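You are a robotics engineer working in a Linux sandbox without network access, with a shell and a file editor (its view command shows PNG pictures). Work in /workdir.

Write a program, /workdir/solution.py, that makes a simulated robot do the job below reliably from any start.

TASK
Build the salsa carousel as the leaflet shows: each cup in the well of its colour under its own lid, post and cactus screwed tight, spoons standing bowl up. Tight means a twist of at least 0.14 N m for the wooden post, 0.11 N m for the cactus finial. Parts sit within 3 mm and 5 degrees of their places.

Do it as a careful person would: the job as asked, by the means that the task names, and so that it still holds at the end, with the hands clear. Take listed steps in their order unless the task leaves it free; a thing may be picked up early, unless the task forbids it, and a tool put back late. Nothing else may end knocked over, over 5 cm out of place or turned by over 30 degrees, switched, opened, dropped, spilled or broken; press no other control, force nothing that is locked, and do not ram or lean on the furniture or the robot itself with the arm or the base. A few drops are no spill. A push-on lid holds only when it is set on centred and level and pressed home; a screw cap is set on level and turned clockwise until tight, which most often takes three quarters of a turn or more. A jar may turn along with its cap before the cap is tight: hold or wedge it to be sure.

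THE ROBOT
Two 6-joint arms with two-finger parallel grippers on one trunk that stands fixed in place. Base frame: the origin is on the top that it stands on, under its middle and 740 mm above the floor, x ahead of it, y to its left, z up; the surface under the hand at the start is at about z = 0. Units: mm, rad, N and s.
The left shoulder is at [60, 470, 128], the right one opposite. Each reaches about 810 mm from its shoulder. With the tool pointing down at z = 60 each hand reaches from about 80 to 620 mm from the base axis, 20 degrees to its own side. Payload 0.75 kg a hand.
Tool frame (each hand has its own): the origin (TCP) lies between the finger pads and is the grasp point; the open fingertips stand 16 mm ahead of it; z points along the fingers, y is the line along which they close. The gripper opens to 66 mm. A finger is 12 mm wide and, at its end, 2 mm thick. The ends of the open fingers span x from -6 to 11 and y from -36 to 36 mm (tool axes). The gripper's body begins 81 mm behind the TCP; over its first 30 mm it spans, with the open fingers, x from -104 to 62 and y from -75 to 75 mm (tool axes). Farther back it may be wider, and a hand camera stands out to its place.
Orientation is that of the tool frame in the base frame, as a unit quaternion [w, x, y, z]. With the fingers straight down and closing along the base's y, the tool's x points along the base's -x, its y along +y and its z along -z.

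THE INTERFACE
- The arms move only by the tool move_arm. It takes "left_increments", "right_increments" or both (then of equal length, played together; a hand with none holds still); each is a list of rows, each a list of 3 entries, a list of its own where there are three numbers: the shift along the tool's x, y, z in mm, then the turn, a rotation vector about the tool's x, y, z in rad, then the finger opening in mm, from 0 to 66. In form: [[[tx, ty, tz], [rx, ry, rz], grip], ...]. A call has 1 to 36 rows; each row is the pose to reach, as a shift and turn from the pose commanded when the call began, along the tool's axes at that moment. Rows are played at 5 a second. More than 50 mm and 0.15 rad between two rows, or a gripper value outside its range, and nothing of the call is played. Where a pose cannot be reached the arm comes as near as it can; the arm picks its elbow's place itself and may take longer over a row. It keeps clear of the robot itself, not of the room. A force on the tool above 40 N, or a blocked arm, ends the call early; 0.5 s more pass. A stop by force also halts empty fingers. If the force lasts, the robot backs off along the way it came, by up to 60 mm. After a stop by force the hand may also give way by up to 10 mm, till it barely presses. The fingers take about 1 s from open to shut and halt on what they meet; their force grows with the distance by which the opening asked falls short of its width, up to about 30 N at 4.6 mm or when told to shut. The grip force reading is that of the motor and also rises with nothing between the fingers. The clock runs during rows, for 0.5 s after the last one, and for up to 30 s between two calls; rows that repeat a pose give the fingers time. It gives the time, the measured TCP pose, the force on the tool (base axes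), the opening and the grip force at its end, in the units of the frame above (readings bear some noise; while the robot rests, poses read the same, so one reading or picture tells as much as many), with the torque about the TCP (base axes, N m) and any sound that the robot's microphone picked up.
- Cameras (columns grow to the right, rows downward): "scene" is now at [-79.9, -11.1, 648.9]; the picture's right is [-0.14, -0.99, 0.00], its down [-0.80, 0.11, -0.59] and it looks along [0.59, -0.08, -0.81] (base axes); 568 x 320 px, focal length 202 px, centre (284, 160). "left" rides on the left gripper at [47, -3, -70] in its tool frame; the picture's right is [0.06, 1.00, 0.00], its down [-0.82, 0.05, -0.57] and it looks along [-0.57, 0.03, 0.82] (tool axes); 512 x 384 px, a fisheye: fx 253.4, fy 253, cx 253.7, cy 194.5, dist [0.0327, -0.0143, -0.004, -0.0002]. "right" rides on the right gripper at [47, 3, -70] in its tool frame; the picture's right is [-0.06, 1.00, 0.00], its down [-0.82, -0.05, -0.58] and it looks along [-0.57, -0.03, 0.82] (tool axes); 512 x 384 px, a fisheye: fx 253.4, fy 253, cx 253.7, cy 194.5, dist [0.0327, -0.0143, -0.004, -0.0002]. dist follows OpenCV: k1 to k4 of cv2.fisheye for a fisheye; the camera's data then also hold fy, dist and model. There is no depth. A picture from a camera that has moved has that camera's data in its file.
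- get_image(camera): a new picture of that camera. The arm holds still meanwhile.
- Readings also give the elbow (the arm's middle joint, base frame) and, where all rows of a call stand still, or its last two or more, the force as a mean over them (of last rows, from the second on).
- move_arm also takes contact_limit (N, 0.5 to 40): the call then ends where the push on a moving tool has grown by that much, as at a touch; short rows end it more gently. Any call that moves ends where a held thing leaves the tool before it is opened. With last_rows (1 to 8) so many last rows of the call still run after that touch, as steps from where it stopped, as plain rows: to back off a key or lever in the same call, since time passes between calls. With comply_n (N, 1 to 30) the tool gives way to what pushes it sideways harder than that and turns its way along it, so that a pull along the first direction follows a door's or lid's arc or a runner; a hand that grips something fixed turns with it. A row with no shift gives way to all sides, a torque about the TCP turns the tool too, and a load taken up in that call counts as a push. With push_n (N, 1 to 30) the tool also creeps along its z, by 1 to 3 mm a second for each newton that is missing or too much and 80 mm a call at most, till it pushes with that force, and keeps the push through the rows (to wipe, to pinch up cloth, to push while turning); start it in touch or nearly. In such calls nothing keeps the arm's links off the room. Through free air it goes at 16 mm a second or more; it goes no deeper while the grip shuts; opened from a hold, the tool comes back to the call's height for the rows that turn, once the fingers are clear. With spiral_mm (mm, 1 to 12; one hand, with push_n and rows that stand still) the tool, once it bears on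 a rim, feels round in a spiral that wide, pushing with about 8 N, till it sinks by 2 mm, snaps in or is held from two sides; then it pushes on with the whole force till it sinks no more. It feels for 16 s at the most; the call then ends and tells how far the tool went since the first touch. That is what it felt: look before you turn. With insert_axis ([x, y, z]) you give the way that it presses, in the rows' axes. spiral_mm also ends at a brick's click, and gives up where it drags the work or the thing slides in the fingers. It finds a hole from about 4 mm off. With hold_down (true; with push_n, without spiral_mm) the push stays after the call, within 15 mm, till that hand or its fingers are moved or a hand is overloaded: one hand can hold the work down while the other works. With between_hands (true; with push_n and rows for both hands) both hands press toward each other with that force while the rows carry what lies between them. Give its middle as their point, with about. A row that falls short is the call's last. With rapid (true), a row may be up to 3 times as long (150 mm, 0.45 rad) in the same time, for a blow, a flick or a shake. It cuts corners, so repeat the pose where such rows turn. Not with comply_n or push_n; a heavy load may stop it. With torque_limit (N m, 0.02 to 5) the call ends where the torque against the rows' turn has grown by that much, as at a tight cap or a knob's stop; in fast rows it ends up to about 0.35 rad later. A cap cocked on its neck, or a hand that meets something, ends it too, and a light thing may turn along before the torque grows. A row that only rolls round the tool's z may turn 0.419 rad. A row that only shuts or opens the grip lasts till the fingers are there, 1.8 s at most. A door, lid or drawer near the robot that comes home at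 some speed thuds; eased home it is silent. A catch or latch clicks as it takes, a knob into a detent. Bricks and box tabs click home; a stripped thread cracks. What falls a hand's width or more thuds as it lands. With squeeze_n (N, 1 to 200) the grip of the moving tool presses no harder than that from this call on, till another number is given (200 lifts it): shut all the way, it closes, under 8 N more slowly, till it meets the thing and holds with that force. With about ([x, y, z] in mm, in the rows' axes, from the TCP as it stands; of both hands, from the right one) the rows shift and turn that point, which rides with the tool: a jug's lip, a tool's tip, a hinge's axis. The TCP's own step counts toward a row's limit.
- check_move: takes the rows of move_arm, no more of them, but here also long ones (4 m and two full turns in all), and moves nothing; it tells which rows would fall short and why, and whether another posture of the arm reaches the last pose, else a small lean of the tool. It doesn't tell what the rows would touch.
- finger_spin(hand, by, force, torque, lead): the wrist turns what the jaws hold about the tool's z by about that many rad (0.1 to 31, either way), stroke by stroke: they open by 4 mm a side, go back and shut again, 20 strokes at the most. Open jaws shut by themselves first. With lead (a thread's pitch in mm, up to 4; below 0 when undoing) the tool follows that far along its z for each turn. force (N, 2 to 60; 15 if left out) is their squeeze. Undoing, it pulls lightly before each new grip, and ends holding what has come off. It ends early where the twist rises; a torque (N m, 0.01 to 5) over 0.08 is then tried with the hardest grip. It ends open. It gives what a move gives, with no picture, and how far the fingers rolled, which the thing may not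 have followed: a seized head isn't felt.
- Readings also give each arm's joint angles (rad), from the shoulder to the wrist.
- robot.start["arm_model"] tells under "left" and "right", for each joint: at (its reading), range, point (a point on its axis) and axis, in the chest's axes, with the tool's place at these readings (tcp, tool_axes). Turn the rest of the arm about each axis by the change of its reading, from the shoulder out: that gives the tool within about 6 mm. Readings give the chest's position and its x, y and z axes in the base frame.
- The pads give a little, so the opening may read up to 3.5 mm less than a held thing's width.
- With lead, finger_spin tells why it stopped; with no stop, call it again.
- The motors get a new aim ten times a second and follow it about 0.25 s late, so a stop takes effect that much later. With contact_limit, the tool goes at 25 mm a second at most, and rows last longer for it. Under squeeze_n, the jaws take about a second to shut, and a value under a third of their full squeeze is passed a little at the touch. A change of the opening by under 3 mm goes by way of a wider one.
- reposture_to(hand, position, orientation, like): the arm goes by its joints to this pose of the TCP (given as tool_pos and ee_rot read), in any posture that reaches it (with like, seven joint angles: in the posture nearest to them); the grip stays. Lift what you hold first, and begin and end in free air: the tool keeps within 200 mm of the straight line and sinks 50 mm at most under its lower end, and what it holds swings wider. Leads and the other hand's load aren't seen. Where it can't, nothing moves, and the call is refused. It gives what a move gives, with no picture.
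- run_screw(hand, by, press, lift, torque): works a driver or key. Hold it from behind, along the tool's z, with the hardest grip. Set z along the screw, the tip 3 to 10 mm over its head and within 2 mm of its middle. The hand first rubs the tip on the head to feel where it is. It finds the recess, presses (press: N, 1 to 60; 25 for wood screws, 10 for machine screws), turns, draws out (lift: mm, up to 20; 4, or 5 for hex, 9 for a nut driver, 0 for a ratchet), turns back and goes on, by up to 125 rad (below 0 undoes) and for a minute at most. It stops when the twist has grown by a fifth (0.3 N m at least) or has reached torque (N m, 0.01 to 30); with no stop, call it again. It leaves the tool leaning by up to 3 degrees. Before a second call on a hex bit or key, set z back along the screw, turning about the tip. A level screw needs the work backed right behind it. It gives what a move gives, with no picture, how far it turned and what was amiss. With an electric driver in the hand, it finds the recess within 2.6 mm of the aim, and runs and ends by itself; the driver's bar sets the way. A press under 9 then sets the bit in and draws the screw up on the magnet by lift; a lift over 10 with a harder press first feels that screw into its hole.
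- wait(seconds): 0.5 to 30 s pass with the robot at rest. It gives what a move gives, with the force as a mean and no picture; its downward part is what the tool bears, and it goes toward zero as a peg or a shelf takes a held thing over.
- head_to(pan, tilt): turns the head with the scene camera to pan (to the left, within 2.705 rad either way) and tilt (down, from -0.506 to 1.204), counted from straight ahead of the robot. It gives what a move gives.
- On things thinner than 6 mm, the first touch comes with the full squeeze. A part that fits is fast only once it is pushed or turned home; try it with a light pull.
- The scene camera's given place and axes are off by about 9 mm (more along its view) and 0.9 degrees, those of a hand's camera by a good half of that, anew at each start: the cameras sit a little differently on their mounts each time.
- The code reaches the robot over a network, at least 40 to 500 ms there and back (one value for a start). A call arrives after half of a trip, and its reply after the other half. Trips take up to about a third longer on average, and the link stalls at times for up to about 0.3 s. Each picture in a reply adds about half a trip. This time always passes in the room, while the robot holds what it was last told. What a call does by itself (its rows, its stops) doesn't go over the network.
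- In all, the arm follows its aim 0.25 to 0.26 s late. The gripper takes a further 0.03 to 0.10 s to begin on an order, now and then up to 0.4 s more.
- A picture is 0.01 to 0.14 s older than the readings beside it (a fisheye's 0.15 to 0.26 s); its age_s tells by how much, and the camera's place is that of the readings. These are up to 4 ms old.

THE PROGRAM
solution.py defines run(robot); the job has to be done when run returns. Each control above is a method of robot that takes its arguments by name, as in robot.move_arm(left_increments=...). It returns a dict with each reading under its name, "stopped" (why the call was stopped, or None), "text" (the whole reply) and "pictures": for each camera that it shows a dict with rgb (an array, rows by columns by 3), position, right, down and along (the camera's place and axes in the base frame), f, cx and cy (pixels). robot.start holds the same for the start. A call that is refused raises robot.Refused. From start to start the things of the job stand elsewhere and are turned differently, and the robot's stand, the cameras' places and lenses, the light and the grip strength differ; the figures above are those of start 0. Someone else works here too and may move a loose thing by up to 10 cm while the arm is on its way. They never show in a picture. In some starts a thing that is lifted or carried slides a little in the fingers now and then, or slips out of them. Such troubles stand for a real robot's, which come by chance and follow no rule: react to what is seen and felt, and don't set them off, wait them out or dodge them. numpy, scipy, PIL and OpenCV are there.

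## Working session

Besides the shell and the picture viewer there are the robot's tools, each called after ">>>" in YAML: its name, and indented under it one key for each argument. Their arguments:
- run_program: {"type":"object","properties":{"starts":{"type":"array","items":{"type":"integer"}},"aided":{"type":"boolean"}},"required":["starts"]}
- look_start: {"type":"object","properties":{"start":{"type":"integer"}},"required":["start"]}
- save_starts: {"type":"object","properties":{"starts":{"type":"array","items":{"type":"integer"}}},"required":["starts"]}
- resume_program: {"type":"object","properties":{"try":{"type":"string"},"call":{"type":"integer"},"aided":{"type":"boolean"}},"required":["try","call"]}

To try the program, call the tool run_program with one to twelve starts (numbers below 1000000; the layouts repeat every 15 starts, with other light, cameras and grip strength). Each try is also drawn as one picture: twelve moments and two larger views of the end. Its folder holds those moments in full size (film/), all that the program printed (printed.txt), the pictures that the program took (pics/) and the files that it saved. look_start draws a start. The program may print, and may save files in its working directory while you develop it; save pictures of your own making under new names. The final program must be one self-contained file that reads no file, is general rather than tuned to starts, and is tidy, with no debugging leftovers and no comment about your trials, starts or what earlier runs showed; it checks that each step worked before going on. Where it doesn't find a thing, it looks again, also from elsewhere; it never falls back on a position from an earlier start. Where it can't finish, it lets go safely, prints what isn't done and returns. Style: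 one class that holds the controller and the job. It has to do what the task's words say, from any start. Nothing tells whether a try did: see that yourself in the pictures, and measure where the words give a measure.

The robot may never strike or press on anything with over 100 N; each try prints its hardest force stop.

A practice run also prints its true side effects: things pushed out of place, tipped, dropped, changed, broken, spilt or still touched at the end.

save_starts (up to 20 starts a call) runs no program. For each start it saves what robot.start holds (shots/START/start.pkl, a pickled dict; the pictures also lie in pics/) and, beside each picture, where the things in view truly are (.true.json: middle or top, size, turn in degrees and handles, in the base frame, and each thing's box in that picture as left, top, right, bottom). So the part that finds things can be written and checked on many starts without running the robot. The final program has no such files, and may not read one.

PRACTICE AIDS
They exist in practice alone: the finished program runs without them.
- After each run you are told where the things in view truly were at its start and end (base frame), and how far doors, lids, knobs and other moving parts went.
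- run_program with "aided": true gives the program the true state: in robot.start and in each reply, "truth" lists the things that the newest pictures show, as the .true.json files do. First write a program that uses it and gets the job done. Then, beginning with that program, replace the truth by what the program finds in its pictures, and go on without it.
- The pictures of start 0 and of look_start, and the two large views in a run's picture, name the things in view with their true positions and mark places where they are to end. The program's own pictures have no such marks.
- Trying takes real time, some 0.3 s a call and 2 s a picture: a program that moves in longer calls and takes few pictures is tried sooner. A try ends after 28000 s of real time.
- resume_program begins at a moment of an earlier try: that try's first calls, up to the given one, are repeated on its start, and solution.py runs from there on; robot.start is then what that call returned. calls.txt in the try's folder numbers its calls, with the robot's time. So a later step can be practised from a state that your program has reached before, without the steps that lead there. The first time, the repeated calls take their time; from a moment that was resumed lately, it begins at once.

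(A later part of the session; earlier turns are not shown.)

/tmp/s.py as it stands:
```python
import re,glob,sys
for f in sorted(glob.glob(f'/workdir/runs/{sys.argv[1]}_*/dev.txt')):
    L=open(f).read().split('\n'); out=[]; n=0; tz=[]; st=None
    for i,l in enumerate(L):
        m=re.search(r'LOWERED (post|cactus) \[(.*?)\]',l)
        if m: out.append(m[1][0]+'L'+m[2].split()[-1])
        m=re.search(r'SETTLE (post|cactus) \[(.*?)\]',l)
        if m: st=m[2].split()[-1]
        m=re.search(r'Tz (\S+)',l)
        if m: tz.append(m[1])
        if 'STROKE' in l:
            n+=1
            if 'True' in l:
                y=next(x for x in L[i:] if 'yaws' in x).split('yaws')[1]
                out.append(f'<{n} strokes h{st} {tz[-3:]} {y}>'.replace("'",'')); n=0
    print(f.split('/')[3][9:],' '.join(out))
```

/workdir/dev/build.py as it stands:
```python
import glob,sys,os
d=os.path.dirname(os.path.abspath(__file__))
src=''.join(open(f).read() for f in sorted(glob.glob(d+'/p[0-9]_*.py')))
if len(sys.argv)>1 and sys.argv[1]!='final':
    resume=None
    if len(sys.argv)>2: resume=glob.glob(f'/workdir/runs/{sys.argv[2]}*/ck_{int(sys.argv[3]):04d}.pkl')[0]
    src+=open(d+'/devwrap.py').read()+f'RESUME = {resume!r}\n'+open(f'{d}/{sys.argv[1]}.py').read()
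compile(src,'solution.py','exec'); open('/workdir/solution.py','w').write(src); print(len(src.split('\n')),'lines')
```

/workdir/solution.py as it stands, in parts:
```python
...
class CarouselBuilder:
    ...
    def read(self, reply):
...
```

```bash
cd /workdir/dev; ls; python3 /tmp/s.py 026 2>&1 | head -80
```

```text
_e.py
_m.py
_v.py
bak
bak2
bak3
bak4
bak5
bak6
bak7
base0.py
bench.py
bsum.py
build.py
calib.py
det1.py
devwrap.py
dv.py
e2.py
e3.py
e4.py
ed.py
eng.py
final_025.py
fing.py
fing2.py
fing3.py
fit2.py
fit3.py
fit4.py
fit_tt.py
geo.py
kin.py
layouts.pkl
layouts_old.pkl
lib.py
mk_layouts.py
mk_scenes.py
mock.py
mock2.py
models0.py
mot.py
mot2.py
old
old_p3_kin.py
ovs.py
p0_geom.py
p1_shapes.py
p2_vision.py
p3_kin.py
p4_parts.py
p5_est.py
p6_move.py
p7_job.py
replay.py
s1.py
s2.py
s3.py
s4.py
s5.py
s6.py
scenes.pkl
shape.py
sheet.py
t_area.py
t_area2.py
t_bias.py
t_cac2.py
t_cactus.py
t_cups.py
t_ex.py
t_fing.py
t_fr.py
t_fr2.py
t_one.py
t_play.py
t_post.py
t_post2.py
t_post3.py
t_post4.py
t_probe.py
t_rad.py
t_re3.py
t_replay.py
t_search.py
t_sh.py
t_sp.py
t_survey.py
t_sv.py
t_sv2.py
t_sv3.py
t_sv4.py
t_sv5.py
t_tau.py
t_yaw.py
undist.py
w.sh
118 pL5. <9 strokes h5.3 [0.18, 0.26, 0.3]  [118.0, 120.0, None, None]> <1 strokes h2.5 [0.25, 0.25, 0.23]  [118.0, 120.0, None, None]> cL9.3 cL6. <13 strokes h0.9 [0.15, 0.26, 0.3]  [117.0, 119.0, None, None]>
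133 pL4.9 <8 strokes h1.7 [0.18, 0.28, 0.3]  [117.0, 118.0, None, None]> cL9.4 cL6.7 <13 strokes h0.8 [0.21, 0.21, 0.19]  [116.0, 117.0, None, None]>
36 pL5.5 <8 strokes h1.7 [0.2, 0.27, 0.25]  [-78.0, -111.0, None, None]> cL6. <13 strokes h0.6 [0.2, 0.21, 0.21]  [-78.0, -111.0, None, None]>
43 pL4.7 <8 strokes h1.8 [0.2, 0.32, 0.25]  [117.0, 117.0, None, None]> cL4.7 <13 strokes h0.8 [0.16, 0.34, 0.4]  [117.0, 117.0, None, None]>
45 pL5.7 <8 strokes h1.5 [0.2, 0.26, 0.3]  [97.0, 105.0, None, None]> cL6. <13 strokes h0.8 [0.18, 0.21, 0.25]  [97.0, 105.0, None, None]>
46 pL5.9 <8 strokes h1.7 [0.18, 0.27, 0.26]  [169.0, -107.0, None, None]> cL5.4 <15 strokes h0.6 [0.17, 0.22, 0.23]  [168.0, -107.0, None, None]>
58 pL5.9 <8 strokes h1.8 [0.17, 0.33, 0.25]  [118.0, 115.0, None, None]> cL6.3 <13 strokes h1.1 [0.15, 0.23, 0.25]  [118.0, 115.0, None, None]>
80 pL0.1 pL5.1 <8 strokes h1.6 [0.18, 0.26, 0.27]  [-89.0, 148.0, None, None]> cL5.6 <13 strokes h1.1 [0.18, 0.2, 0.26]  [-89.0, 148.0, None, None]>
83 pL5.1 <9 strokes h1.7 [0.21, 0.25, 0.27]  [-100.0, 90.0, None, None]> cL5.8 <13 strokes h1.1 [0.2, 0.21, 0.21]  [-100.0, 89.0, None, None]>
88 pL5.3 <8 strokes h1.8 [0.32, 0.36, 0.32]  [118.0, 118.0, None, None]> cL6.2 <13 strokes h1. [0.22, 0.18, 0.21]  [116.0, 117.0, None, None]>
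89 pL-0.6 pL5. <9 strokes h0.7 [0.23, 0.23, 0.3]  [124.0, 118.0, None, None]> cL5.9 <13 strokes h1. [0.22, 0.21, 0.22]  [124.0, 118.0, None, None]>
93 pL4.8 <8 strokes h1.6 [0.2, 0.27, 0.26]  [-80.0, -76.0, None, None]> cL5.6 <15 strokes h0.3 [0.21, 0.18, 0.22]  [-81.0, -77.0, None, None]>
```

```bash
cd /workdir/dev; python3 build.py final; diff /workdir/solution.py final_025.py; wc -l /workdir/solution.py; python3 -c "import ast;ast.parse(open('/workdir/solution.py').read());print('ok')"
```

```text
2126 lines
833c833
<                    "post", [pose(75 * UP)], 9, leans=(0, 90), twist=0.11, screw_grips=screw_grips(20, 15.8),
---
>                    "post", [pose(75 * UP)], 9, leans=(0, 90), twist=0.11, screw_grips=screw_grips(18, 15.8),
2125 /workdir/solution.py
ok
```

>>> run_program:
  starts: [2010,2011,2013,2014,2015,2016,2018,2019,2020,2021,2023,2024]

```text
start 2010: the program ran to its end; ended at 1777 s after 739 calls; force stops 0; side effects: none; picture: runs/027_start2010/film.png
truly, at the start (base frame, mm): carousel foot middle [268.0, 40.0, 39.0], turned 97.0 degrees; glide ring middle [393.0, 264.0, 4.0], turned -158.0 degrees; brass collar middle [331.0, 478.0, 4.0], turned -169.0 degrees; wooden turntable middle [172.0, 283.0, 17.0], turned 99.0 degrees; red salsa cup middle [95.0, -81.0, 23.0], turned 25.0 degrees; red cup lid middle [517.0, -318.0, 14.0], turned -129.0 degrees; yellow salsa cup middle [422.0, 46.0, 23.0], turned 105.0 degrees; yellow cup lid middle [131.0, -278.0, 14.0], turned -2.0 degrees; blue salsa cup middle [39.0, -251.0, 23.0], turned 28.0 degrees; blue cup lid middle [202.0, -159.0, 14.0], turned 60.0 degrees; green salsa cup middle [308.0, -225.0, 23.0], turned -127.0 degrees; green cup lid middle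 [246.0, -326.0, 14.0], turned -134.0 degrees; salsa spoon middle [441.0, -53.0, 66.0], turned -104.0 degrees; salsa spoon middle [429.0, -101.0, 66.0], turned -104.0 degrees; salsa spoon middle [416.0, -150.0, 66.0], turned -104.0 degrees; salsa spoon middle [404.0, -198.0, 66.0], turned -104.0 degrees
truly, at the end (base frame, mm): brass collar middle [267.0, 40.0, 60.0], turned -149.0 degrees; wooden turntable middle [267.0, 40.0, 39.0], turned 174.0 degrees; red salsa cup middle [226.0, 92.0, 55.0], turned 91.0 degrees; red cup lid middle [226.0, 91.0, 86.0], turned -8.0 degrees; yellow salsa cup middle [214.0, -1.0, 55.0], turned 112.0 degrees; yellow cup lid middle [214.0, -2.0, 86.0], turned -55.0 degrees; blue salsa cup middle [308.0, -12.0, 55.0], turned 68.0 degrees; blue cup lid middle [307.0, -12.0, 86.0], turned 142.0 degrees; green salsa cup middle [319.0, 81.0, 55.0], turned 165.0 degrees; green cup lid middle [319.0, 80.0, 86.0], turned -141.0 degrees; salsa spoon middle [182.0, 50.0, 90.0], turned -97.0 degrees; salsa spoon middle [277.0, 126.0, 90.0], turned -2.0 degrees; salsa spoon middle [257.0, -45.0, 90.0], turned -7.0 degrees; salsa spoon middle [353.0, 30.0, 90.0], turned -96.0 degrees; wooden post middle [268.0, 41.0, 107.0], turned 48.0 degrees; cactus finial middle [268.0, 41.0, 171.0], turned 88.0 degrees
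Setback: the left arm was stopped: stopped in row 8 (left hand): the held thing left the tool; the commanded pose is now the measured one.
Setback: the blue lid has slipped out of the fingers.
The carousel is built.

start 2011: the program ran to its end; ended at 1591 s after 725 calls; force stops 0; side effects: none; picture: runs/027_start2011/film.png
truly, at the start (base frame, mm): carousel foot middle [331.0, 73.0, 39.0], turned 169.0 degrees; glide ring middle [339.0, 501.0, 4.0], turned 4.0 degrees; brass collar middle [147.0, 114.0, 4.0], turned 0.0 degrees; wooden turntable middle [284.0, 300.0, 17.0], turned -76.0 degrees; red salsa cup middle [272.0, -307.0, 23.0], turned -168.0 degrees; red cup lid middle [333.0, -187.0, 14.0], turned 33.0 degrees; yellow salsa cup middle [139.0, -59.0, 23.0], turned -171.0 degrees; yellow cup lid middle [263.0, -458.0, 14.0], turned -168.0 degrees; blue salsa cup middle [168.0, -364.0, 23.0], turned 0.0 degrees; blue cup lid middle [312.0, -63.0, 14.0], turned -102.0 degrees; green salsa cup middle [34.0, -228.0, 23.0], turned -99.0 degrees; green cup lid middle [373.0, -401.0, 14.0], turned 157.0 degrees; salsa spoon middle [426.0, -91.0, 66.0], turned -80.0 degrees; salsa spoon middle [435.0, -140.0, 66.0], turned -80.0 degrees; salsa spoon middle [443.0, -189.0, 66.0], turned -80.0 degrees; salsa spoon middle [452.0, -238.0, 66.0], turned -80.0 degrees
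truly, at the end (base frame, mm): brass collar middle [331.0, 72.0, 60.0], turned 83.0 degrees; wooden turntable middle [331.0, 72.0, 39.0], turned -33.0 degrees; red salsa cup middle [344.0, 7.0, 55.0], turned -128.0 degrees; red cup lid middle [344.0, 8.0, 86.0], turned 149.0 degrees; yellow salsa cup middle [397.0, 86.0, 55.0], turned -132.0 degrees; yellow cup lid middle [396.0, 86.0, 86.0], turned 75.0 degrees; blue salsa cup middle [317.0, 139.0, 55.0], turned -81.0 degrees; blue cup lid middle [318.0, 139.0, 86.0], turned -16.0 degrees; green salsa cup middle [265.0, 58.0, 55.0], turned 68.0 degrees; green cup lid middle [266.0, 58.0, 86.0], turned -26.0 degrees; salsa spoon middle [259.0, 119.0, 90.0], turned -120.0 degrees; salsa spoon middle [378.0, 144.0, 90.0], turned -36.0 degrees; salsa spoon middle [284.0, 0.0, 90.0], turned -34.0 degrees; salsa spoon middle [403.0, 25.0, 90.0], turned 56.0 degrees; wooden post middle [331.0, 73.0, 107.0], turned -30.0 degrees; cactus finial middle [331.0, 73.0, 171.0], turned 162.0 degrees
Setback: the yellow lid does not show where it was.
The carousel is built.

start 2013: the program ran to its end; ended at 1568 s after 700 calls; force stops 0; side effects: none; picture: runs/027_start2013/film.png
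truly, at the start (base frame, mm): carousel foot middle [180.0, 29.0, 39.0], turned -80.0 degrees; glide ring middle [308.0, 205.0, 4.0], turned 100.0 degrees; brass collar middle [233.0, 362.0, 4.0], turned -147.0 degrees; wooden turntable middle [42.0, 251.0, 17.0], turned -82.0 degrees; red salsa cup middle [468.0, -318.0, 23.0], turned 94.0 degrees; red cup lid middle [252.0, -200.0, 14.0], turned 72.0 degrees; yellow salsa cup middle [316.0, -93.0, 23.0], turned -4.0 degrees; yellow cup lid middle [201.0, -306.0, 14.0], turned 65.0 degrees; blue salsa cup middle [91.0, -110.0, 23.0], turned 130.0 degrees; blue cup lid middle [322.0, 11.0, 14.0], turned 38.0 degrees; green salsa cup middle [240.0, -434.0, 23.0], turned 7.0 degrees; green cup lid middle [95.0, -330.0, 14.0], turned 151.0 degrees; salsa spoon middle [395.0, -122.0, 66.0], turned -91.0 degrees; salsa spoon middle [395.0, -172.0, 66.0], turned -91.0 degrees; salsa spoon middle [394.0, -222.0, 66.0], turned -91.0 degrees; salsa spoon middle [393.0, -272.0, 66.0], turned -91.0 degrees
truly, at the end (base frame, mm): brass collar middle [180.0, 30.0, 60.0], turned -165.0 degrees; wooden turntable middle [181.0, 30.0, 39.0], turned -74.0 degrees; red salsa cup middle [148.0, -29.0, 55.0], turned -160.0 degrees; red cup lid middle [149.0, -29.0, 86.0], turned 73.0 degrees; yellow salsa cup middle [240.0, -3.0, 55.0], turned -65.0 degrees; yellow cup lid middle [240.0, -4.0, 86.0], turned 51.0 degrees; blue salsa cup middle [214.0, 88.0, 55.0], turned 115.0 degrees; blue cup lid middle [215.0, 87.0, 86.0], turned -6.0 degrees; green salsa cup middle [123.0, 62.0, 55.0], turned 97.0 degrees; green cup lid middle [122.0, 63.0, 86.0], turned 64.0 degrees; salsa spoon middle [158.0, 113.0, 90.0], turned -164.0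 degrees; salsa spoon middle [263.0, 53.0, 90.0], turned -74.0 degrees; salsa spoon middle [98.0, 7.0, 90.0], turned -75.0 degrees; salsa spoon middle [204.0, -53.0, 90.0], turned -163.0 degrees; wooden post middle [180.0, 30.0, 107.0], turned 76.0 degrees; cactus finial middle [180.0, 30.0, 171.0], turned 100.0 degrees
Setback: the left arm was stopped: stopped in row 8 (left hand): the held thing left the tool; the commanded pose is now the measured one.
The carousel is built.

start 2014: the program ran to its end; ended at 1911 s after 766 calls; force stops 0; side effects: none; picture: runs/027_start2014/film.png
truly, at the start (base frame, mm): carousel foot middle [409.0, 6.0, 39.0], turned -170.0 degrees; glide ring middle [267.0, 403.0, 4.0], turned -63.0 degrees; brass collar middle [312.0, 262.0, 4.0], turned -152.0 degrees; wooden turntable middle [124.0, 206.0, 17.0], turned -108.0 degrees; red salsa cup middle [204.0, -430.0, 23.0], turned 175.0 degrees; red cup lid middle [247.0, -106.0, 14.0], turned 117.0 degrees; yellow salsa cup middle [228.0, 6.0, 23.0], turned -141.0 degrees; yellow cup lid middle [322.0, -495.0, 14.0], turned -77.0 degrees; blue salsa cup middle [480.0, -382.0, 23.0], turned 23.0 degrees; blue cup lid middle [290.0, -254.0, 14.0], turned -171.0 degrees; green salsa cup middle [187.0, -214.0, 23.0], turned -169.0 degrees; green cup lid middle [119.0, -80.0, 14.0], turned 79.0 degrees; salsa spoon middle [375.0, -179.0, 66.0], turned -82.0 degrees; salsa spoon middle [382.0, -229.0, 66.0], turned -82.0 degrees; salsa spoon middle [389.0, -278.0, 66.0], turned -82.0 degrees; salsa spoon middle [396.0, -328.0, 66.0], turned -82.0 degrees
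truly, at the end (base frame, mm): brass collar middle [376.0, 57.0, 60.0], turned -104.0 degrees; wooden turntable middle [376.0, 57.0, 39.0], turned -35.0 degrees; red salsa cup middle [387.0, -9.0, 55.0], turned 35.0 degrees; red cup lid middle [386.0, -9.0, 86.0], turned -173.0 degrees; yellow salsa cup middle [441.0, 68.0, 55.0], turned -58.0 degrees; yellow cup lid middle [441.0, 68.0, 86.0], turned -52.0 degrees; blue salsa cup middle [363.0, 124.0, 55.0], turned 16.0 degrees; blue cup lid middle [362.0, 123.0, 86.0], turned -10.0 degrees; green salsa cup middle [309.0, 45.0, 55.0], turned 97.0 degrees; green cup lid middle [310.0, 45.0, 86.0], turned 180.0 degrees; salsa spoon middle [304.0, 106.0, 90.0], turned -125.0 degrees; salsa spoon middle [425.0, 127.0, 90.0], turned -34.0 degrees; salsa spoon middle [326.0, -14.0, 90.0], turned -36.0 degrees; salsa spoon middle [446.0, 7.0, 90.0], turned -128.0 degrees; wooden post middle [376.0, 57.0, 107.0], turned -170.0 degrees; cactus finial middle [376.0, 57.0, 171.0], turned -163.0 degrees
Setback: the turntable does not show where it was.
The carousel is built.

start 2015: the program ran to its end; ended at 1689 s after 740 calls; force stops 0; side effects: none; picture: runs/027_start2015/film.png
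truly, at the start (base frame, mm): carousel foot middle [310.0, 28.0, 39.0], turned -89.0 degrees; glide ring middle [399.0, 318.0, 4.0], turned -144.0 degrees; brass collar middle [254.0, 422.0, 4.0], turned -113.0 degrees; wooden turntable middle [126.0, 255.0, 17.0], turned 162.0 degrees; red salsa cup middle [235.0, -340.0, 23.0], turned 157.0 degrees; red cup lid middle [506.0, -357.0, 14.0], turned 151.0 degrees; yellow salsa cup middle [139.0, 36.0, 23.0], turned -120.0 degrees; yellow cup lid middle [23.0, -260.0, 14.0], turned 168.0 degrees; blue salsa cup middle [399.0, -438.0, 23.0], turned -165.0 degrees; blue cup lid middle [446.0, 56.0, 14.0], turned 81.0 degrees; green salsa cup middle [158.0, -114.0, 23.0], turned 77.0 degrees; green cup lid middle [200.0, -254.0, 14.0], turned -165.0 degrees; salsa spoon middle [344.0, -163.0, 66.0], turned -75.0 degrees; salsa spoon middle [357.0, -212.0, 66.0], turned -75.0 degrees; salsa spoon middle [370.0, -260.0, 66.0], turned -75.0 degrees; salsa spoon middle [382.0, -308.0, 66.0], turned -75.0 degrees
truly, at the end (base frame, mm): brass collar middle [307.0, 29.0, 60.0], turned 88.0 degrees; wooden turntable middle [308.0, 29.0, 39.0], turned 82.0 degrees; red salsa cup middle [361.0, 70.0, 55.0], turned -104.0 degrees; red cup lid middle [362.0, 70.0, 86.0], turned 99.0 degrees; yellow salsa cup middle [267.0, 82.0, 55.0], turned 143.0 degrees; yellow cup lid middle [266.0, 82.0, 86.0], turned 71.0 degrees; blue salsa cup middle [253.0, -11.0, 55.0], turned -174.0 degrees; blue cup lid middle [253.0, -11.0, 86.0], turned 104.0 degrees; green salsa cup middle [348.0, -25.0, 55.0], turned -4.0 degrees; green cup lid middle [347.0, -25.0, 86.0], turned -82.0 degrees; salsa spoon middle [393.0, 17.0, 90.0],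 turned -98.0 degrees; salsa spoon middle [319.0, 114.0, 90.0], turned 173.0 degrees; salsa spoon middle [296.0, -57.0, 90.0], turned 173.0 degrees; salsa spoon middle [222.0, 41.0, 90.0], turned -97.0 degrees; wooden post middle [307.0, 28.0, 107.0], turned -52.0 degrees; cactus finial middle [307.0, 28.0, 171.0], turned -154.0 degrees
The carousel is built.

start 2016: the program ran to its end; ended at 1721 s after 727 calls; force stops 0; side effects: none; picture: runs/027_start2016/film.png
truly, at the start (base frame, mm): carousel foot middle [387.0, 79.0, 39.0], turned -76.0 degrees; glide ring middle [244.0, 109.0, 4.0], turned 115.0 degrees; brass collar middle [324.0, 536.0, 4.0], turned -66.0 degrees; wooden turntable middle [282.0, 326.0, 17.0], turned -60.0 degrees; red salsa cup middle [51.0, -203.0, 23.0], turned 18.0 degrees; red cup lid middle [139.0, 89.0, 14.0], turned 141.0 degrees; yellow salsa cup middle [246.0, -26.0, 23.0], turned -50.0 degrees; yellow cup lid middle [167.0, -317.0, 14.0], turned -103.0 degrees; blue salsa cup middle [521.0, -217.0, 23.0], turned -99.0 degrees; blue cup lid middle [239.0, -184.0, 14.0], turned 30.0 degrees; green salsa cup middle [322.0, -437.0, 23.0], turned -34.0 degrees; green cup lid middle [365.0, -79.0, 14.0], turned -167.0 degrees; salsa spoon middle [376.0, -179.0, 66.0], turned -100.0 degrees; salsa spoon middle [367.0, -229.0, 66.0], turned -100.0 degrees; salsa spoon middle [359.0, -278.0, 66.0], turned -100.0 degrees; salsa spoon middle [351.0, -327.0, 66.0], turned -100.0 degrees
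truly, at the end (base frame, mm): brass collar middle [380.0, 80.0, 60.0], turned -68.0 degrees; wooden turntable middle [381.0, 80.0, 39.0], turned 47.0 degrees; red salsa cup middle [447.0, 84.0, 55.0], turned 38.0 degrees; red cup lid middle [447.0, 85.0, 86.0], turned 26.0 degrees; yellow salsa cup middle [377.0, 147.0, 55.0], turned 104.0 degrees; yellow cup lid middle [376.0, 147.0, 86.0], turned 6.0 degrees; blue salsa cup middle [313.0, 76.0, 55.0], turned 143.0 degrees; blue cup lid middle [313.0, 75.0, 86.0], turned -117.0 degrees; green salsa cup middle [384.0, 13.0, 55.0], turned 61.0 degrees; green cup lid middle [384.0, 14.0, 86.0], turned 78.0 degrees; salsa spoon middle [444.0, 21.0, 90.0], turned -134.0 degrees; salsa spoon middle [321.0, 17.0, 90.0], turned 138.0 degrees; salsa spoon middle [439.0, 143.0, 90.0], turned 139.0 degrees; salsa spoon middle [317.0, 138.0, 90.0], turned 46.0 degrees; wooden post middle [381.0, 79.0, 107.0], turned -155.0 degrees; cactus finial middle [381.0, 79.0, 171.0], turned 45.0 degrees
Setback: the left arm was stopped: stopped in row 16 (left hand): the held thing left the tool; the commanded pose is now the measured one.
Setback: no grasp takes the collar to its place.
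Setback: the collar does not show where it was.
The carousel is built.

start 2018: the program ran to its end; ended at 1595 s after 705 calls; force stops 0; side effects: none; picture: runs/027_start2018/film.png
truly, at the start (base frame, mm): carousel foot middle [281.0, -23.0, 39.0], turned -100.0 degrees; glide ring middle [438.0, 65.0, 4.0], turned 15.0 degrees; brass collar middle [243.0, 422.0, 4.0], turned -72.0 degrees; wooden turntable middle [220.0, 199.0, 17.0], turned 97.0 degrees; red salsa cup middle [195.0, -346.0, 23.0], turned -147.0 degrees; red cup lid middle [405.0, -545.0, 14.0], turned 12.0 degrees; yellow salsa cup middle [290.0, -403.0, 23.0], turned -151.0 degrees; yellow cup lid middle [258.0, -510.0, 14.0], turned -1.0 degrees; blue salsa cup middle [572.0, -312.0, 23.0], turned 22.0 degrees; blue cup lid middle [100.0, -34.0, 14.0], turned -66.0 degrees; green salsa cup middle [424.0, -99.0, 23.0], turned -91.0 degrees; green cup lid middle [150.0, -116.0, 14.0], turned 178.0 degrees; salsa spoon middle [409.0, -215.0, 66.0], turned -101.0 degrees; salsa spoon middle [399.0, -264.0, 66.0], turned -101.0 degrees; salsa spoon middle [390.0, -313.0, 66.0], turned -101.0 degrees; salsa spoon middle [380.0, -362.0, 66.0], turned -101.0 degrees
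truly, at the end (base frame, mm): brass collar middle [281.0, -23.0, 60.0], turned -83.0 degrees; wooden turntable middle [281.0, -23.0, 39.0], turned 156.0 degrees; red salsa cup middle [257.0, 40.0, 55.0], turned 53.0 degrees; red cup lid middle [256.0, 41.0, 86.0], turned 152.0 degrees; yellow salsa cup middle [218.0, -46.0, 55.0], turned 65.0 degrees; yellow cup lid middle [219.0, -46.0, 86.0], turned 154.0 degrees; blue salsa cup middle [304.0, -87.0, 55.0], turned -123.0 degrees; blue cup lid middle [303.0, -87.0, 86.0], turned -1.0 degrees; green salsa cup middle [344.0, -1.0, 55.0], turned 3.0 degrees; green cup lid middle [344.0, -1.0, 86.0], turned -164.0 degrees; salsa spoon middle [202.0, 12.0, 90.0], turned -114.0 degrees; salsa spoon middle [316.0, 55.0, 90.0], turned -24.0 degrees; salsa spoon middle [245.0, -102.0, 90.0], turned -25.0 degrees; salsa spoon middle [359.0, -59.0, 90.0], turned -114.0 degrees; wooden post middle [281.0, -23.0, 107.0], turned -102.0 degrees; cactus finial middle [281.0, -23.0, 171.0], turned 18.0 degrees
The carousel is built.

start 2019: the program ran to its end; ended at 1718 s after 766 calls; force stops 0; side effects: none; picture: runs/027_start2019/film.png
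truly, at the start (base frame, mm): carousel foot middle [297.0, -16.0, 39.0], turned 166.0 degrees; glide ring middle [562.0, 288.0, 4.0], turned 180.0 degrees; brass collar middle [311.0, 356.0, 4.0], turned 86.0 degrees; wooden turntable middle [119.0, 264.0, 17.0], turned -125.0 degrees; red salsa cup middle [320.0, -407.0, 23.0], turned 82.0 degrees; red cup lid middle [319.0, -281.0, 14.0], turned 98.0 degrees; yellow salsa cup middle [133.0, -146.0, 23.0], turned -28.0 degrees; yellow cup lid middle [321.0, -524.0, 14.0], turned -63.0 degrees; blue salsa cup middle [205.0, -558.0, 23.0], turned 133.0 degrees; blue cup lid middle [24.0, -184.0, 14.0], turned 91.0 degrees; green salsa cup middle [303.0, -184.0, 23.0], turned -70.0 degrees; green cup lid middle [531.0, -308.0, 14.0], turned -121.0 degrees; salsa spoon middle [405.0, -235.0, 66.0], turned -90.0 degrees; salsa spoon middle [405.0, -285.0, 66.0], turned -90.0 degrees; salsa spoon middle [405.0, -335.0, 66.0], turned -90.0 degrees; salsa spoon middle [405.0, -385.0, 66.0], turned -90.0 degrees
truly, at the end (base frame, mm): brass collar middle [296.0, -16.0, 60.0], turned -25.0 degrees; wooden turntable middle [296.0, -16.0, 39.0], turned 173.0 degrees; red salsa cup middle [255.0, 37.0, 55.0], turned -134.0 degrees; red cup lid middle [255.0, 37.0, 86.0], turned -74.0 degrees; yellow salsa cup middle [244.0, -56.0, 55.0], turned -112.0 degrees; yellow cup lid middle [245.0, -56.0, 86.0], turned -55.0 degrees; blue salsa cup middle [339.0, -69.0, 55.0], turned -44.0 degrees; blue cup lid middle [340.0, -69.0, 86.0], turned 55.0 degrees; green salsa cup middle [350.0, 26.0, 55.0], turned -117.0 degrees; green cup lid middle [350.0, 26.0, 86.0], turned 85.0 degrees; salsa spoon middle [382.0, -28.0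, 90.0], turned 83.0 degrees; salsa spoon middle [307.0, 70.0, 90.0], turned 174.0 degrees; salsa spoon middle [285.0, -101.0, 90.0], turned 173.0 degrees; salsa spoon middle [211.0, -5.0, 90.0], turned -98.0 degrees; wooden post middle [296.0, -17.0, 107.0], turned -130.0 degrees; cactus finial middle [296.0, -17.0, 171.0], turned -49.0 degrees
Setback: the cactus does not go into its place.
The carousel is built.

start 2020: the program ran to its end; ended at 1608 s after 723 calls; force stops 0; side effects: none; picture: runs/027_start2020/film.png
truly, at the start (base frame, mm): carousel foot middle [283.0, -44.0, 39.0], turned -87.0 degrees; glide ring middle [460.0, -31.0, 4.0], turned 175.0 degrees; brass collar middle [396.0, 481.0, 4.0], turned 61.0 degrees; wooden turntable middle [168.0, 191.0, 17.0], turned -24.0 degrees; red salsa cup middle [310.0, -323.0, 23.0], turned -159.0 degrees; red cup lid middle [350.0, -521.0, 14.0], turned 106.0 degrees; yellow salsa cup middle [24.0, -203.0, 23.0], turned 118.0 degrees; yellow cup lid middle [189.0, -556.0, 14.0], turned -82.0 degrees; blue salsa cup middle [146.0, -232.0, 23.0], turned -77.0 degrees; blue cup lid middle [98.0, -4.0, 14.0], turned -107.0 degrees; green salsa cup middle [425.0, -114.0, 23.0], turned -59.0 degrees; green cup lid middle [563.0, -389.0, 14.0], turned -56.0 degrees; salsa spoon middle [427.0, -228.0, 66.0], turned -101.0 degrees; salsa spoon middle [417.0, -277.0, 66.0], turned -101.0 degrees; salsa spoon middle [407.0, -326.0, 66.0], turned -101.0 degrees; salsa spoon middle [397.0, -375.0, 66.0], turned -101.0 degrees
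truly, at the end (base frame, mm): brass collar middle [283.0, -45.0, 60.0], turned -67.0 degrees; wooden turntable middle [283.0, -45.0, 39.0], turned -92.0 degrees; red salsa cup middle [234.0, -91.0, 55.0], turned 34.0 degrees; red cup lid middle [234.0, -90.0, 86.0], turned 119.0 degrees; yellow salsa cup middle [329.0, -93.0, 55.0], turned 26.0 degrees; yellow cup lid middle [329.0, -92.0, 86.0], turned -144.0 degrees; blue salsa cup middle [331.0, 1.0, 55.0], turned -154.0 degrees; blue cup lid middle [329.0, 1.0, 86.0], turned 146.0 degrees; green salsa cup middle [237.0, 3.0, 55.0], turned -75.0 degrees; green cup lid middle [237.0, 4.0, 86.0], turned -58.0 degrees; salsa spoon middle [368.0, -48.0, 90.0], turned -92.0 degrees; salsa spoon middle [285.0, 41.0, 90.0], turned 177.0 degrees; salsa spoon middle [280.0, -131.0, 90.0], turned 178.0 degrees; salsa spoon middle [196.0, -42.0, 90.0], turned 88.0 degrees; wooden post middle [283.0, -46.0, 107.0], turned -47.0 degrees; cactus finial middle [283.0, -46.0, 171.0], turned 123.0 degrees
The carousel is built.

start 2021: the program ran to its end; ended at 1814 s after 742 calls; force stops 0; side effects: none; picture: runs/027_start2021/film.png
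truly, at the start (base frame, mm): carousel foot middle [380.0, 68.0, 39.0], turned 173.0 degrees; glide ring middle [554.0, 389.0, 4.0], turned 133.0 degrees; brass collar middle [332.0, 408.0, 4.0], turned 55.0 degrees; wooden turntable middle [184.0, 269.0, 17.0], turned -88.0 degrees; red salsa cup middle [219.0, -216.0, 23.0], turned 13.0 degrees; red cup lid middle [19.0, -96.0, 14.0], turned 166.0 degrees; yellow salsa cup middle [112.0, 65.0, 23.0], turned 78.0 degrees; yellow cup lid middle [423.0, -420.0, 14.0], turned 144.0 degrees; blue salsa cup middle [317.0, -175.0, 23.0], turned -48.0 degrees; blue cup lid middle [237.0, -74.0, 14.0], turned -104.0 degrees; green salsa cup middle [96.0, -312.0, 23.0], turned -80.0 degrees; green cup lid middle [286.0, -346.0, 14.0], turned 150.0 degrees; salsa spoon middle [424.0, -99.0, 66.0], turned -97.0 degrees; salsa spoon middle [418.0, -149.0, 66.0], turned -97.0 degrees; salsa spoon middle [412.0, -199.0, 66.0], turned -97.0 degrees; salsa spoon middle [407.0, -248.0, 66.0], turned -97.0 degrees
truly, at the end (base frame, mm): brass collar middle [380.0, 68.0, 60.0], turned -110.0 degrees; wooden turntable middle [380.0, 68.0, 39.0], turned 151.0 degrees; red salsa cup middle [360.0, 132.0, 55.0], turned -120.0 degrees; red cup lid middle [360.0, 132.0, 86.0], turned 18.0 degrees; yellow salsa cup middle [315.0, 48.0, 55.0], turned 7.0 degrees; yellow cup lid middle [316.0, 48.0, 86.0], turned 57.0 degrees; blue salsa cup middle [400.0, 5.0, 55.0], turned -148.0 degrees; blue cup lid middle [400.0, 5.0, 86.0], turned -71.0 degrees; green salsa cup middle [444.0, 88.0, 55.0], turned 0.0 degrees; green cup lid middle [445.0, 89.0, 86.0], turned -27.0 degrees; salsa spoon middle [456.0, 26.0, 90.0], turned -119.0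 degrees; salsa spoon middle [339.0, -8.0, 90.0], turned 152.0 degrees; salsa spoon middle [421.0, 144.0, 90.0], turned 151.0 degrees; salsa spoon middle [304.0, 109.0, 90.0], turned 56.0 degrees; wooden post middle [380.0, 68.0, 107.0], turned -13.0 degrees; cactus finial middle [380.0, 68.0, 171.0], turned 85.0 degrees
The carousel is built.

start 2023: the program ran to its end; ended at 1857 s after 821 calls; force stops 0; side effects: none; picture: runs/027_start2023/film.png
truly, at the start (base frame, mm): carousel foot middle [147.0, 132.0, 39.0], turned 118.0 degrees; glide ring middle [560.0, 341.0, 4.0], turned -49.0 degrees; brass collar middle [397.0, 590.0, 4.0], turned 17.0 degrees; wooden turntable middle [270.0, 422.0, 17.0], turned -173.0 degrees; red salsa cup middle [310.0, 55.0, 23.0], turned -92.0 degrees; red cup lid middle [171.0, -309.0, 14.0], turned -88.0 degrees; yellow salsa cup middle [60.0, -318.0, 23.0], turned -146.0 degrees; yellow cup lid middle [355.0, -430.0, 14.0], turned 59.0 degrees; blue salsa cup middle [205.0, -467.0, 23.0], turned 169.0 degrees; blue cup lid middle [180.0, -42.0, 14.0], turned 60.0 degrees; green salsa cup middle [271.0, -292.0, 23.0], turned -83.0 degrees; green cup lid middle [493.0, -260.0, 14.0], turned 106.0 degrees; salsa spoon middle [384.0, -125.0, 66.0], turned -101.0 degrees; salsa spoon middle [375.0, -174.0, 66.0], turned -101.0 degrees; salsa spoon middle [365.0, -223.0, 66.0], turned -101.0 degrees; salsa spoon middle [356.0, -272.0, 66.0], turned -101.0 degrees
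truly, at the end (base frame, mm): brass collar middle [146.0, 133.0, 60.0], turned -91.0 degrees; wooden turntable middle [146.0, 133.0, 39.0], turned 148.0 degrees; red salsa cup middle [131.0, 198.0, 55.0], turned -79.0 degrees; red cup lid middle [131.0, 199.0, 86.0], turned -107.0 degrees; yellow salsa cup middle [79.0, 118.0, 55.0], turned 107.0 degrees; yellow cup lid middle [78.0, 118.0, 86.0], turned 39.0 degrees; blue salsa cup middle [160.0, 67.0, 55.0], turned 136.0 degrees; blue cup lid middle [160.0, 68.0, 86.0], turned 161.0 degrees; green salsa cup middle [211.0, 147.0, 55.0], turned -111.0 degrees; green cup lid middle [211.0, 146.0, 86.0], turned -61.0 degrees; salsa spoon middle [73.0, 179.0, 90.0], turned -122.0 degrees; salsa spoon middle [100.0, 60.0, 90.0], turned -32.0 degrees; salsa spoon middle [191.0, 206.0, 90.0], turned -32.0 degrees; salsa spoon middle [219.0, 87.0, 90.0], turned 54.0 degrees; wooden post middle [146.0, 133.0, 107.0], turned -74.0 degrees; cactus finial middle [146.0, 133.0, 171.0], turned 18.0 degrees
Setback: the right arm was stopped: stopped in row 9 (right hand): the held thing left the tool; the commanded pose is now the measured one.
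The carousel is built.

start 2024: the program ran to its end; ended at 1954 s after 760 calls; force stops 0; side effects: none; picture: runs/027_start2024/film.png
truly, at the start (base frame, mm): carousel foot middle [294.0, 37.0, 39.0], turned 125.0 degrees; glide ring middle [439.0, 223.0, 4.0], turned -5.0 degrees; brass collar middle [182.0, 466.0, 4.0], turned 90.0 degrees; wooden turntable middle [256.0, 299.0, 17.0], turned 112.0 degrees; red salsa cup middle [88.0, -178.0, 23.0], turned -90.0 degrees; red cup lid middle [521.0, -242.0, 14.0], turned 52.0 degrees; yellow salsa cup middle [92.0, -59.0, 23.0], turned -63.0 degrees; yellow cup lid middle [334.0, -348.0, 14.0], turned -87.0 degrees; blue salsa cup middle [132.0, -328.0, 23.0], turned 47.0 degrees; blue cup lid middle [95.0, 78.0, 14.0], turned 163.0 degrees; green salsa cup middle [322.0, -110.0, 23.0], turned -5.0 degrees; green cup lid middle [297.0, -218.0, 14.0], turned 18.0 degrees; salsa spoon middle [420.0, -129.0, 66.0], turned -88.0 degrees; salsa spoon middle [422.0, -179.0, 66.0], turned -88.0 degrees; salsa spoon middle [423.0, -229.0, 66.0], turned -88.0 degrees; salsa spoon middle [425.0, -279.0, 66.0], turned -88.0 degrees
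truly, at the end (base frame, mm): brass collar middle [295.0, 36.0, 60.0], turned 36.0 degrees; wooden turntable middle [295.0, 36.0, 39.0], turned 156.0 degrees; red salsa cup middle [271.0, 99.0, 55.0], turned 2.0 degrees; red cup lid middle [272.0, 99.0, 86.0], turned 43.0 degrees; yellow salsa cup middle [232.0, 12.0, 55.0], turned -26.0 degrees; yellow cup lid middle [233.0, 13.0, 86.0], turned 25.0 degrees; blue salsa cup middle [319.0, -27.0, 55.0], turned 97.0 degrees; blue cup lid middle [318.0, -26.0, 86.0], turned -101.0 degrees; green salsa cup middle [358.0, 60.0, 55.0], turned 76.0 degrees; green cup lid middle [358.0, 59.0, 86.0], turned 39.0 degrees; salsa spoon middle [216.0, 70.0, 90.0], turned -112.0 degrees; salsa spoon middle [330.0, 115.0, 90.0], turned -22.0 degrees; salsa spoon middle [261.0, -43.0, 90.0], turned -23.0 degrees; salsa spoon middle [374.0, 1.0, 90.0], turned -114.0 degrees; wooden post middle [294.0, 36.0, 107.0], turned 46.0 degrees; cactus finial middle [294.0, 36.0, 171.0], turned 92.0 degrees
Setback: the left arm was stopped: stopped in row 9 (left hand): the held thing left the tool; the commanded pose is now the measured one.
Setback: the right arm was stopped: stopped in row 9 (right hand): the held thing left the tool; the commanded pose is now the measured one.
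The carousel is built.
```

```bash
cd /workdir; cat /tmp/sh.py; python3 /tmp/sh.py last 027; ls runs/027_start2014 runs/027_start2014/film; cat runs/027_start2014/printed.txt
```

```text
import cv2,glob,os,sys,numpy as np
def pics(r): return sorted(glob.glob(f'/workdir/runs/{r}/pics/*.png'),key=lambda f:int(os.path.basename(f).split('_')[0]))
def grid(items,cols,s,out):
    T=[]
    for f,l in items:
        im=cv2.resize(cv2.imread(f),(int(512*s),int(384*s)),interpolation=cv2.INTER_AREA); cv2.putText(im,l,(3,14),0,.5,(0,255,255),1); T.append(im)
    T+=[T[0]*0]*(-len(T)%cols); cv2.imwrite(out,np.vstack([np.hstack(T[i:i+cols]) for i in range(0,len(T),cols)]))
def timed(r):
    C=[l.split() for l in open(f'/workdir/runs/{r}/calls.txt') if 'get_image' in l]; P=pics(r); P=P[len(P)-len(C):]
    return [(f,int(c[0]),float(c[1])) for f,c in zip(P,C)]
if __name__=='__main__':
    if sys.argv[1]=='last': grid([(pics(os.path.basename(d))[-1],d[-4:]) for d in sorted(glob.glob(f'/workdir/runs/{sys.argv[2]}_*'))],4,.75,'/tmp/a.png')
    else: grid([(f,f'{n} {t:.0f}s') for f,n,t in timed(sys.argv[1]) if float(sys.argv[2])<=t<=float(sys.argv[3])],7,.44,sys.argv[4])
runs/027_start2014:
calls.txt
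film
film.png
pics
printed.txt
solution.py

runs/027_start2014/film:
00_0s.png
01_49s.png
02_117s.png
03_167s.png
04_270s.png
05_431s.png
06_665s.png
07_866s.png
08_1070s.png
09_1254s.png
10_1553s.png
11_1911s.png
Setback: the turntable does not show where it was.
The carousel is built.
```

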